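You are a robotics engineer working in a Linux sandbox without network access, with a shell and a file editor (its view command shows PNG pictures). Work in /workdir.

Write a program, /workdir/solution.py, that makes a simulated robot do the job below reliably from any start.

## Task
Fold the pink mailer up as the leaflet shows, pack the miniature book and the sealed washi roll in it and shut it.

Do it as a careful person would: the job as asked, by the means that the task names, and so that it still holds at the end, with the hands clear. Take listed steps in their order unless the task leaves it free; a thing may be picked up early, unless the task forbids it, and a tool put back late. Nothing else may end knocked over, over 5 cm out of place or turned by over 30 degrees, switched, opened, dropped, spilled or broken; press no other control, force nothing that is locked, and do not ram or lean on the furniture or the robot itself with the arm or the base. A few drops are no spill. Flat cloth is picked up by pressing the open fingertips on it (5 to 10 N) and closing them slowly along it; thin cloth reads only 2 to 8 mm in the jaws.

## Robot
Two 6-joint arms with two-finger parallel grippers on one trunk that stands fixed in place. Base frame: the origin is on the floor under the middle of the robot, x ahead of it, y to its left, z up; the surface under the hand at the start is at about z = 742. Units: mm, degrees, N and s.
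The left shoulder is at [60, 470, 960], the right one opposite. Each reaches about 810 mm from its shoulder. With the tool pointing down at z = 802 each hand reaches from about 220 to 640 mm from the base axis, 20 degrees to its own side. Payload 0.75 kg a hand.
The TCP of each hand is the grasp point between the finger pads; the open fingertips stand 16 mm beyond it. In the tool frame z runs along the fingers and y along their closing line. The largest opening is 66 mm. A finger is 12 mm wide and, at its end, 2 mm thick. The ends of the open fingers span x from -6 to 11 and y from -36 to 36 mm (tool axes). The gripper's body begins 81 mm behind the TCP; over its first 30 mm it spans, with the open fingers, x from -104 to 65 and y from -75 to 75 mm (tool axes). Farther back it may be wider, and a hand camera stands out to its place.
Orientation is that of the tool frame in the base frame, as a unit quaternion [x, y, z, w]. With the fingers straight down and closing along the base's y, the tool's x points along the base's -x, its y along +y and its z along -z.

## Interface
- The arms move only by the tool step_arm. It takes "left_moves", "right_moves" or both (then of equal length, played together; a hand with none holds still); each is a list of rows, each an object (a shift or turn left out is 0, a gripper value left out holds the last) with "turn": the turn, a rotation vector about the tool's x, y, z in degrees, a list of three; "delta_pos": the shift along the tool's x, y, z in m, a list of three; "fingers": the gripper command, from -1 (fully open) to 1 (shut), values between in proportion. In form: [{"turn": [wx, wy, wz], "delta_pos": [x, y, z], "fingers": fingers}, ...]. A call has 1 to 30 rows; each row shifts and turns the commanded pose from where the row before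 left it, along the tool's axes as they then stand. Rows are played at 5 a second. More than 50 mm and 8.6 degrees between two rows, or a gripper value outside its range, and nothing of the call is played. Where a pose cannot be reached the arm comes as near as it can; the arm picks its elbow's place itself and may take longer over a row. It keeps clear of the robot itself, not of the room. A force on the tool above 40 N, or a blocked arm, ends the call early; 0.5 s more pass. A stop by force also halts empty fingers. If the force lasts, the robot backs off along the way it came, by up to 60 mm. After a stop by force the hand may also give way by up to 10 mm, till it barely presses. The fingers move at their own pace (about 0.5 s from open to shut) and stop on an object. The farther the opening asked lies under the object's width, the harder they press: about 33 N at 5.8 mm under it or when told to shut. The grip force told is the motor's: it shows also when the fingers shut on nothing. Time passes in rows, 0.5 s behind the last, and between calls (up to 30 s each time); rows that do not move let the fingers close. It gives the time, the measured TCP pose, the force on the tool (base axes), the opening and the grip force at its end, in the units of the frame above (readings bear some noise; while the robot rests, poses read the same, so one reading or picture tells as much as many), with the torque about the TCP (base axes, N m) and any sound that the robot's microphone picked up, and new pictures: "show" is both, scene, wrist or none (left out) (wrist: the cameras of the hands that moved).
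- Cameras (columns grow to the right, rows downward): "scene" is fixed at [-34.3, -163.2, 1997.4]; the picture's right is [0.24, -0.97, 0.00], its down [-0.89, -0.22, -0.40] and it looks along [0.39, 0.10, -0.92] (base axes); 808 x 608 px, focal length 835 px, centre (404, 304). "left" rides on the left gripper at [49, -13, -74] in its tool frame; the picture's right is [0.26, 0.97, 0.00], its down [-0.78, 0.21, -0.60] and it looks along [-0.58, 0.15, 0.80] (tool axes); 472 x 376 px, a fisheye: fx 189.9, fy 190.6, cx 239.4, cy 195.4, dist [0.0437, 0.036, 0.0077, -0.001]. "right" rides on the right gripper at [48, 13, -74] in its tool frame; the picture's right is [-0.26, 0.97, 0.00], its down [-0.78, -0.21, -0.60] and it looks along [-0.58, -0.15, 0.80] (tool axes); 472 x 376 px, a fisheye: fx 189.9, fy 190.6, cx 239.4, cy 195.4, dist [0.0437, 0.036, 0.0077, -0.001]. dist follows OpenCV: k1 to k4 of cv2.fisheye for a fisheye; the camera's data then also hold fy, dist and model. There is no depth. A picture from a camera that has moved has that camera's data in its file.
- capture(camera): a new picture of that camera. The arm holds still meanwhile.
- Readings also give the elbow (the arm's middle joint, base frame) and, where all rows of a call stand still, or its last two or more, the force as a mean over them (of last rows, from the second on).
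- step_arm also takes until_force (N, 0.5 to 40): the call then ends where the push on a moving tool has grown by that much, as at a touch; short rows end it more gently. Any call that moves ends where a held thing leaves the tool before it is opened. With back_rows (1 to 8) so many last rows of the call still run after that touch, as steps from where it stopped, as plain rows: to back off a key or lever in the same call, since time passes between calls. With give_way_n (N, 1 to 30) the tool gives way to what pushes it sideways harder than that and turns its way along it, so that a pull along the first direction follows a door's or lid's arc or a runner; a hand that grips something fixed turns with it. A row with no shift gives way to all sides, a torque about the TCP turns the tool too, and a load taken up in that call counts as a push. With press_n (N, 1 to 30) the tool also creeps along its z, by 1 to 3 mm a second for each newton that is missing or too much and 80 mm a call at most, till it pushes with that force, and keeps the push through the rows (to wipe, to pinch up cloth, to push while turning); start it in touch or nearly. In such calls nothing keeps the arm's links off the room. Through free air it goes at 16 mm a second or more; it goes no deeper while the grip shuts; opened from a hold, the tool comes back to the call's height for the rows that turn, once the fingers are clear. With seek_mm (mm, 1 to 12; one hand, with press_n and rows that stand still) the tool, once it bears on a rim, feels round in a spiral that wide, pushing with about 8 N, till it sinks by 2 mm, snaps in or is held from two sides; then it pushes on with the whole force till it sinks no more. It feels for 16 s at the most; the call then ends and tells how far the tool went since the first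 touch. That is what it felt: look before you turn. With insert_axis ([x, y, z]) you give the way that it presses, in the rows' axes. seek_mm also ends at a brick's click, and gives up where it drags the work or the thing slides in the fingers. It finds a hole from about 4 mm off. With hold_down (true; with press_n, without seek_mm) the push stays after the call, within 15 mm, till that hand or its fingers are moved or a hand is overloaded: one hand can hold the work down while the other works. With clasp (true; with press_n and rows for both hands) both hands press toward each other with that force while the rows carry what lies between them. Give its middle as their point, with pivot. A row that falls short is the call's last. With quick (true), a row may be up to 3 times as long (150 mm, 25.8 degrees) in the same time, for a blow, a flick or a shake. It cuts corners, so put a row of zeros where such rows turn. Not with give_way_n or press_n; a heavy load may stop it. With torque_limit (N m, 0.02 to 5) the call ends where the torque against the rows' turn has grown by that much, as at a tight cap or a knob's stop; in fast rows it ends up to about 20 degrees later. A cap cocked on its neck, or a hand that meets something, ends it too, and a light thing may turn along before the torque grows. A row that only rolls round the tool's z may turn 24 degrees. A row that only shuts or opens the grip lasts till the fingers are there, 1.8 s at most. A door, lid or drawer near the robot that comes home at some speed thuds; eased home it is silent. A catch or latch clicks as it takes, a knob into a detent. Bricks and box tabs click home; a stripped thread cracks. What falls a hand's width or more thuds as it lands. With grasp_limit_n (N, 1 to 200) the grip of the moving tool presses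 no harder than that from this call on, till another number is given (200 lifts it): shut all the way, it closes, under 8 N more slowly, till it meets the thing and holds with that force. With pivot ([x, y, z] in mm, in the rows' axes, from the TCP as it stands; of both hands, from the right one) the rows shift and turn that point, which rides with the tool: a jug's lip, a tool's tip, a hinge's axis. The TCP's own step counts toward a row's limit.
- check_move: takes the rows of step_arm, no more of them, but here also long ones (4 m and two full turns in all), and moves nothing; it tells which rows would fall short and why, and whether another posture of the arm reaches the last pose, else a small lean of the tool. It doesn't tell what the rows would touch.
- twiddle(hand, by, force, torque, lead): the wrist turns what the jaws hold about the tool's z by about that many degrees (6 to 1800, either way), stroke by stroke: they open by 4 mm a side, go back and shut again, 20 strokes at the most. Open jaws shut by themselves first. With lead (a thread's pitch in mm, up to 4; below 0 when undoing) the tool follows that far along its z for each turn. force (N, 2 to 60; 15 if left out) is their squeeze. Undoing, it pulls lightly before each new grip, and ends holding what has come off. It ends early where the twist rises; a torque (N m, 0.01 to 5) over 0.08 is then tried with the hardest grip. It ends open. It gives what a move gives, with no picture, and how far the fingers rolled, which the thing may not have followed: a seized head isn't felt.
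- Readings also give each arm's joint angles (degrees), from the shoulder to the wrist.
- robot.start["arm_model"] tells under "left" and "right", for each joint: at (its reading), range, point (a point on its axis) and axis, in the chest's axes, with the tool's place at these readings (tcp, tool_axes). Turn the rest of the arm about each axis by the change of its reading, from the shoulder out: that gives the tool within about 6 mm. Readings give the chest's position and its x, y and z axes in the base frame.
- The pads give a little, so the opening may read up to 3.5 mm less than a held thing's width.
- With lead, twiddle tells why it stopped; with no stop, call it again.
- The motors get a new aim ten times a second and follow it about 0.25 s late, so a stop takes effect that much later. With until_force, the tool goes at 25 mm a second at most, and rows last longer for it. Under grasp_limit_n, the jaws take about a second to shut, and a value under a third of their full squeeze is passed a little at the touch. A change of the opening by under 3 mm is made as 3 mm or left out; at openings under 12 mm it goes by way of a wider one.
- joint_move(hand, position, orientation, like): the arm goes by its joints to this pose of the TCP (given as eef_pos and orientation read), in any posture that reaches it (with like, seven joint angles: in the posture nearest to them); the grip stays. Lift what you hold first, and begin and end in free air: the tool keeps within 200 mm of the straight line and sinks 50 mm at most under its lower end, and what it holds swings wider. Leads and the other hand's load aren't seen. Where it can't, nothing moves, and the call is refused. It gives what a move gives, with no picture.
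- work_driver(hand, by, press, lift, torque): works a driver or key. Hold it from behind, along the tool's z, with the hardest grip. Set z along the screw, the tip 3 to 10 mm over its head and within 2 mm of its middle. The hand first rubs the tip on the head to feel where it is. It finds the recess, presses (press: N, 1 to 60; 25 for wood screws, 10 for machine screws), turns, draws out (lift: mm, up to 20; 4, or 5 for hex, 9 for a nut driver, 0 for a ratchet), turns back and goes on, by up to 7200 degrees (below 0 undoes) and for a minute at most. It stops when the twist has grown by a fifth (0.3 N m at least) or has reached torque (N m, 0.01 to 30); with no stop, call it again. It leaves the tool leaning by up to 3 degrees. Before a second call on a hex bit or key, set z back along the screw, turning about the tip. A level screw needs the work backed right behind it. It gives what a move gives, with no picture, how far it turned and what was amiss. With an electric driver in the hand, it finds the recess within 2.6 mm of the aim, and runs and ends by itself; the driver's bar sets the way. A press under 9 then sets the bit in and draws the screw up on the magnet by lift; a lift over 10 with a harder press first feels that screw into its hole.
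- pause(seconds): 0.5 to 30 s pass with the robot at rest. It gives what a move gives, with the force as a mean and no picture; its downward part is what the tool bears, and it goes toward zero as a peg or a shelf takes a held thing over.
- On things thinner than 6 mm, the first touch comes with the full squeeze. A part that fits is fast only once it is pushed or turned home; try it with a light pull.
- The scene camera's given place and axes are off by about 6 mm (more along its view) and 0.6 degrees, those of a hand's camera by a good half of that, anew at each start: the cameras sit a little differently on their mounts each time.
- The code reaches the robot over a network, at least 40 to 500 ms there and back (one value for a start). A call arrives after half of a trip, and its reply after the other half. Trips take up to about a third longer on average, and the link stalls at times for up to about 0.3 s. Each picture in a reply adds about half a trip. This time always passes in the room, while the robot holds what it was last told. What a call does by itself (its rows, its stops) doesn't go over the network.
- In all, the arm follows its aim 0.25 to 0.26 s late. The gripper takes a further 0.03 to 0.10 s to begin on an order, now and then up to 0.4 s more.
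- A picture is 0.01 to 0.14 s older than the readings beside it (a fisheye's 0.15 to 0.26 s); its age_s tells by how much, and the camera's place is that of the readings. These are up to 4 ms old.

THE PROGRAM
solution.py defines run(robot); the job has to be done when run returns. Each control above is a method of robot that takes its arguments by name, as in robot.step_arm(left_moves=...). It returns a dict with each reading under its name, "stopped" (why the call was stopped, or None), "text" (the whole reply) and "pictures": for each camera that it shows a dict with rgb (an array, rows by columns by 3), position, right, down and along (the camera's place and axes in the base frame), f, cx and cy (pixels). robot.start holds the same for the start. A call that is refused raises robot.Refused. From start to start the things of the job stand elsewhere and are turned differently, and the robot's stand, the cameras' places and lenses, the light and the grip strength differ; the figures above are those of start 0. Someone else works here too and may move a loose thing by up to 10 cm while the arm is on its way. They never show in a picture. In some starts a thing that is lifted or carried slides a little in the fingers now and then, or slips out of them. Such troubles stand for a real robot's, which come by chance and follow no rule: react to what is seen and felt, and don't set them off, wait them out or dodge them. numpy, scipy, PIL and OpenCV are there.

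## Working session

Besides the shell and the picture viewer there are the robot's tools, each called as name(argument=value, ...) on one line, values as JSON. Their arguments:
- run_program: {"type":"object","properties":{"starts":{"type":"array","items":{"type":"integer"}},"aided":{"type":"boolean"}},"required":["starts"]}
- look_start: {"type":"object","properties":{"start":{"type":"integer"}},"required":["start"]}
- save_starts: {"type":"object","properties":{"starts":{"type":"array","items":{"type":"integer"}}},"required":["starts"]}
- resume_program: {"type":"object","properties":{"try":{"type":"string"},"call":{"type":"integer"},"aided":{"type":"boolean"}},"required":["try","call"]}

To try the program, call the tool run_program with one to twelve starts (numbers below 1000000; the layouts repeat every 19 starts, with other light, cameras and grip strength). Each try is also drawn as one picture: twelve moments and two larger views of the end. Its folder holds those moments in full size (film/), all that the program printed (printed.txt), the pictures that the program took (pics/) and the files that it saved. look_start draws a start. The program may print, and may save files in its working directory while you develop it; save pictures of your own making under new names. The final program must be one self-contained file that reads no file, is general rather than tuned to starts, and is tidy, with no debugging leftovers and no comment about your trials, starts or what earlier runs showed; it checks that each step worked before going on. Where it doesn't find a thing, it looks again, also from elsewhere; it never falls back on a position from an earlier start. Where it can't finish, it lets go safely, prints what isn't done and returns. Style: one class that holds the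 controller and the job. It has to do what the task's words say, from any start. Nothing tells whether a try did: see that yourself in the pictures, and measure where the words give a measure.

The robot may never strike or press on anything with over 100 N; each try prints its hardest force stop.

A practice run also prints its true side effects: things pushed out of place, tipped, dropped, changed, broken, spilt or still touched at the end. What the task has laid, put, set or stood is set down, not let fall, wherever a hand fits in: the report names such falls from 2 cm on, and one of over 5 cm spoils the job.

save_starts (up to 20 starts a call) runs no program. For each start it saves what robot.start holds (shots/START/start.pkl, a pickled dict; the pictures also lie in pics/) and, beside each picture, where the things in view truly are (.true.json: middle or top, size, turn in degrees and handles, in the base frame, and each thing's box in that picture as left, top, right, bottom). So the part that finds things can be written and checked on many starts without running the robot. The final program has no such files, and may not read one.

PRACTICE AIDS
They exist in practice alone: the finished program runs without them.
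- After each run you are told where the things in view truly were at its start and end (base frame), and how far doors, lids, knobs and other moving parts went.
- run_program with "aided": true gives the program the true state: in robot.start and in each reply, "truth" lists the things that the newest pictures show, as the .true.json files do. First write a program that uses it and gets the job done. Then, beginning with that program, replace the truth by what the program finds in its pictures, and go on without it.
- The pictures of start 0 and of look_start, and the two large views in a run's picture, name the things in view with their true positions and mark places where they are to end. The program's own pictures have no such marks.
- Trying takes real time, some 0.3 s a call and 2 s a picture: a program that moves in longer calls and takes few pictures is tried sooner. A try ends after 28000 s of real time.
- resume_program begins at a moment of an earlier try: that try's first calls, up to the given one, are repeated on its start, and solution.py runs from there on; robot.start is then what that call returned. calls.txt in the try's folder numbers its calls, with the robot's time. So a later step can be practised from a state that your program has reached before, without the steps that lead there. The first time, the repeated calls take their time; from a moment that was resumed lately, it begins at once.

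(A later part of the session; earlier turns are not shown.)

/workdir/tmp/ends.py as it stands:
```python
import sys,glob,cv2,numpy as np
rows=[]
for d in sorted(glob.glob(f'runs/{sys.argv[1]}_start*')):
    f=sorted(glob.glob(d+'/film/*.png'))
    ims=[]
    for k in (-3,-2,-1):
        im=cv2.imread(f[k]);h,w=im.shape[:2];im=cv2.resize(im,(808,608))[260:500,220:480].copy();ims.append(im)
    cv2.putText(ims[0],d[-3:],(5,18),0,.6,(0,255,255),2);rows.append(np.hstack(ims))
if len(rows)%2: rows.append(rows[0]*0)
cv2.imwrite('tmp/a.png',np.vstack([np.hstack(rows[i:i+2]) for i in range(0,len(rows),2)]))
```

```bash
cd /workdir && cmp solution.py runs/077_start118/solution.py && echo same; python3 tmp/ends.py 077; ls -la tmp/a.png; ls runs | tail -15
```

```text
same
-rw-r--r-- 1 agent agent 3143398 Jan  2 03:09 tmp/a.png
074_start106
074_start107
075_start107
076_start107
077_start108
077_start109
077_start110
077_start111
077_start112
077_start113
077_start114
077_start115
077_start116
077_start117
077_start118
```

View /workdir/tmp/a.png

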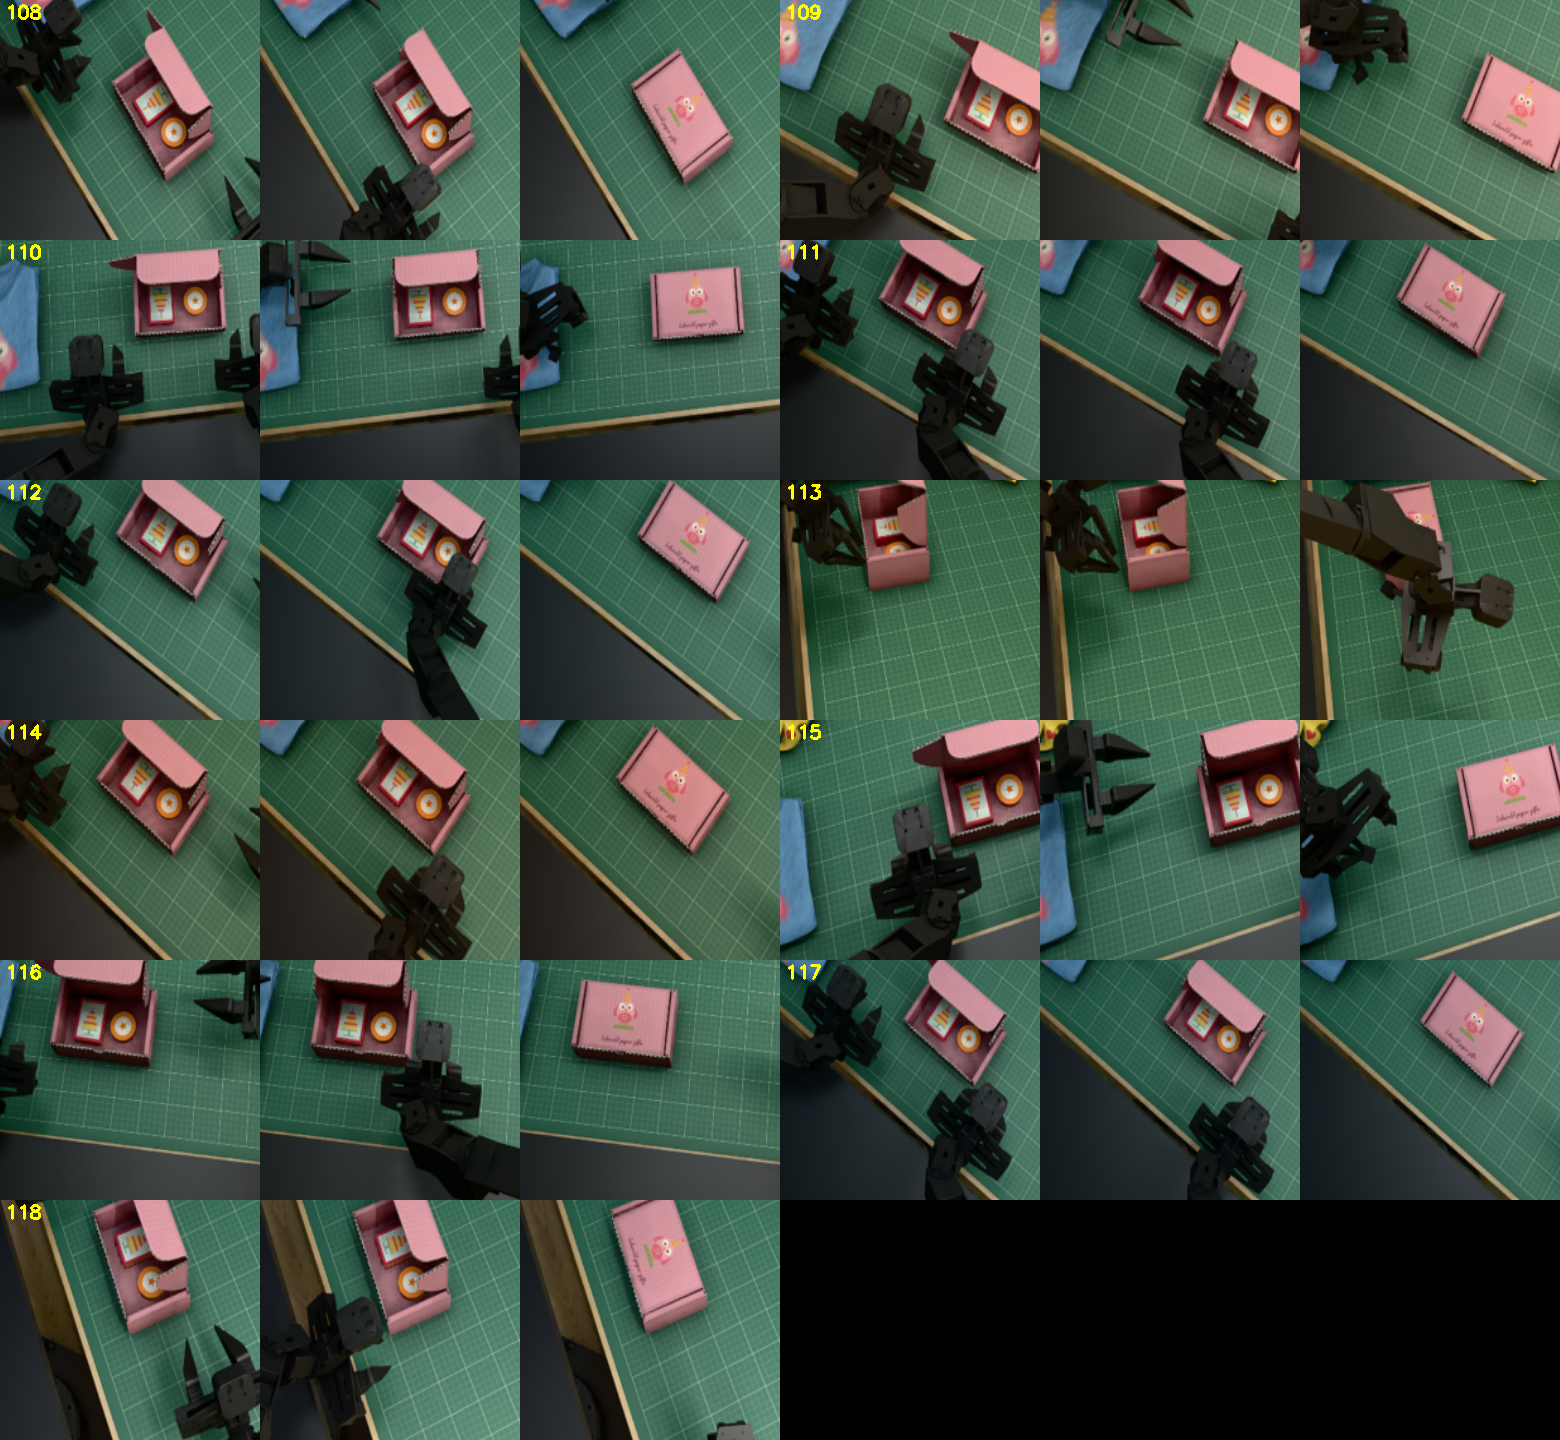

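```bash
cd /workdir && cat tmp/ends.py && for d in runs/077_start1*; do echo "== $d"; cat $d/printed.txt | tail -5; done; ls runs/077_start118 runs/077_start118/film
```

```text
import sys,glob,cv2,numpy as np
rows=[]
for d in sorted(glob.glob(f'runs/{sys.argv[1]}_start*')):
    f=sorted(glob.glob(d+'/film/*.png'))
    ims=[]
    for k in (-3,-2,-1):
        im=cv2.imread(f[k]);h,w=im.shape[:2];im=cv2.resize(im,(808,608))[260:500,220:480].copy();ims.append(im)
    cv2.putText(ims[0],d[-3:],(5,18),0,.6,(0,255,255),2);rows.append(np.hstack(ims))
if len(rows)%2: rows.append(rows[0]*0)
cv2.imwrite('tmp/a.png',np.vstack([np.hstack(rows[i:i+2]) for i in range(0,len(rows),2)]))
== runs/077_start108
The mailer is folded, packed and shut.
== runs/077_start109
The mailer is folded, packed and shut.
== runs/077_start110
The mailer is folded, packed and shut.
== runs/077_start111
The mailer is folded, packed and shut.
== runs/077_start112
The mailer is folded, packed and shut.
== runs/077_start113
The mailer is folded, packed and shut.
== runs/077_start114
The mailer is folded, packed and shut.
== runs/077_start115
The mailer is folded, packed and shut.
== runs/077_start116
The mailer is folded, packed and shut.
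== runs/077_start117
The mailer is folded, packed and shut.
== runs/077_start118
The mailer is folded, packed and shut.
runs/077_start118:
calls.txt
film
film.png
pics
printed.txt
solution.py

runs/077_start118/film:
00_0s.png
01_108s.png
02_391s.png
03_521s.png
04_750s.png
05_860s.png
06_1014s.png
07_1127s.png
08_1192s.png
09_1270s.png
10_1335s.png
11_1393s.png
```

View /workdir/runs/077_start113/film.png

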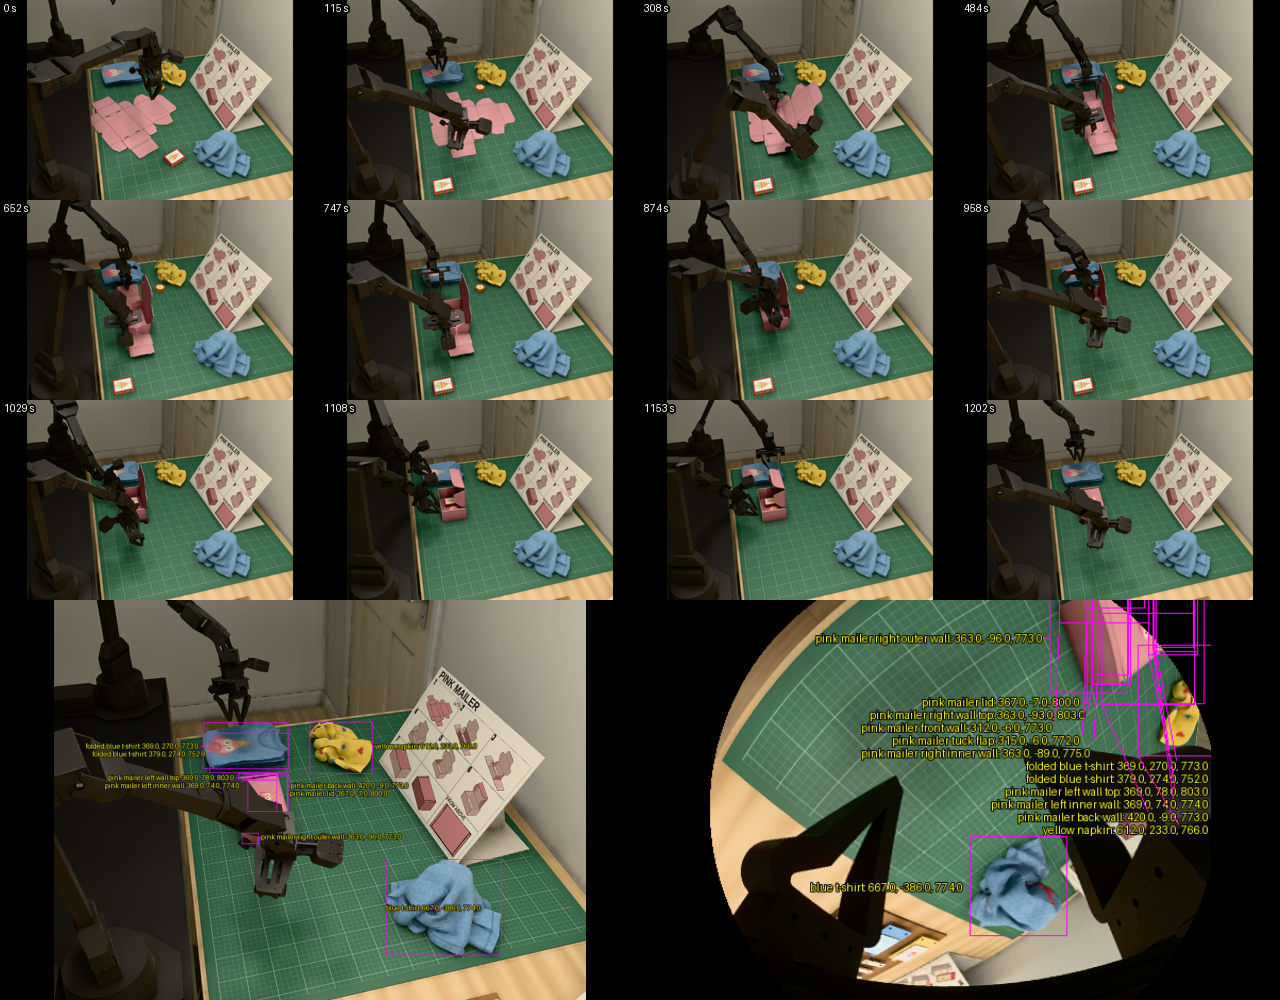

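```bash
cd /workdir && tail -6 runs/077_start113/calls.txt | cut -c1-220; ls runs/077_start113/film; ls runs/077_start113/pics | tail -4; python3 -m py_compile solution.py && echo compiles; grep -nE "open\(|truth|pickle|imwrite|imread|#D|start [0-9]" solution.py; grep -c "^class " solution.py
```

```text
631 1198.6 s capture
632 1199.0 s capture
633 1199.3 s capture
634 1200.8 s capture
635 1201.2 s capture
636 1201.6 s capture
00_0s.png
01_115s.png
02_308s.png
03_484s.png
04_652s.png
05_747s.png
06_874s.png
07_958s.png
08_1029s.png
09_1108s.png
10_1153s.png
11_1202s.png
669_left.json
669_left.png
670_right.json
670_right.png
compiles
1
```

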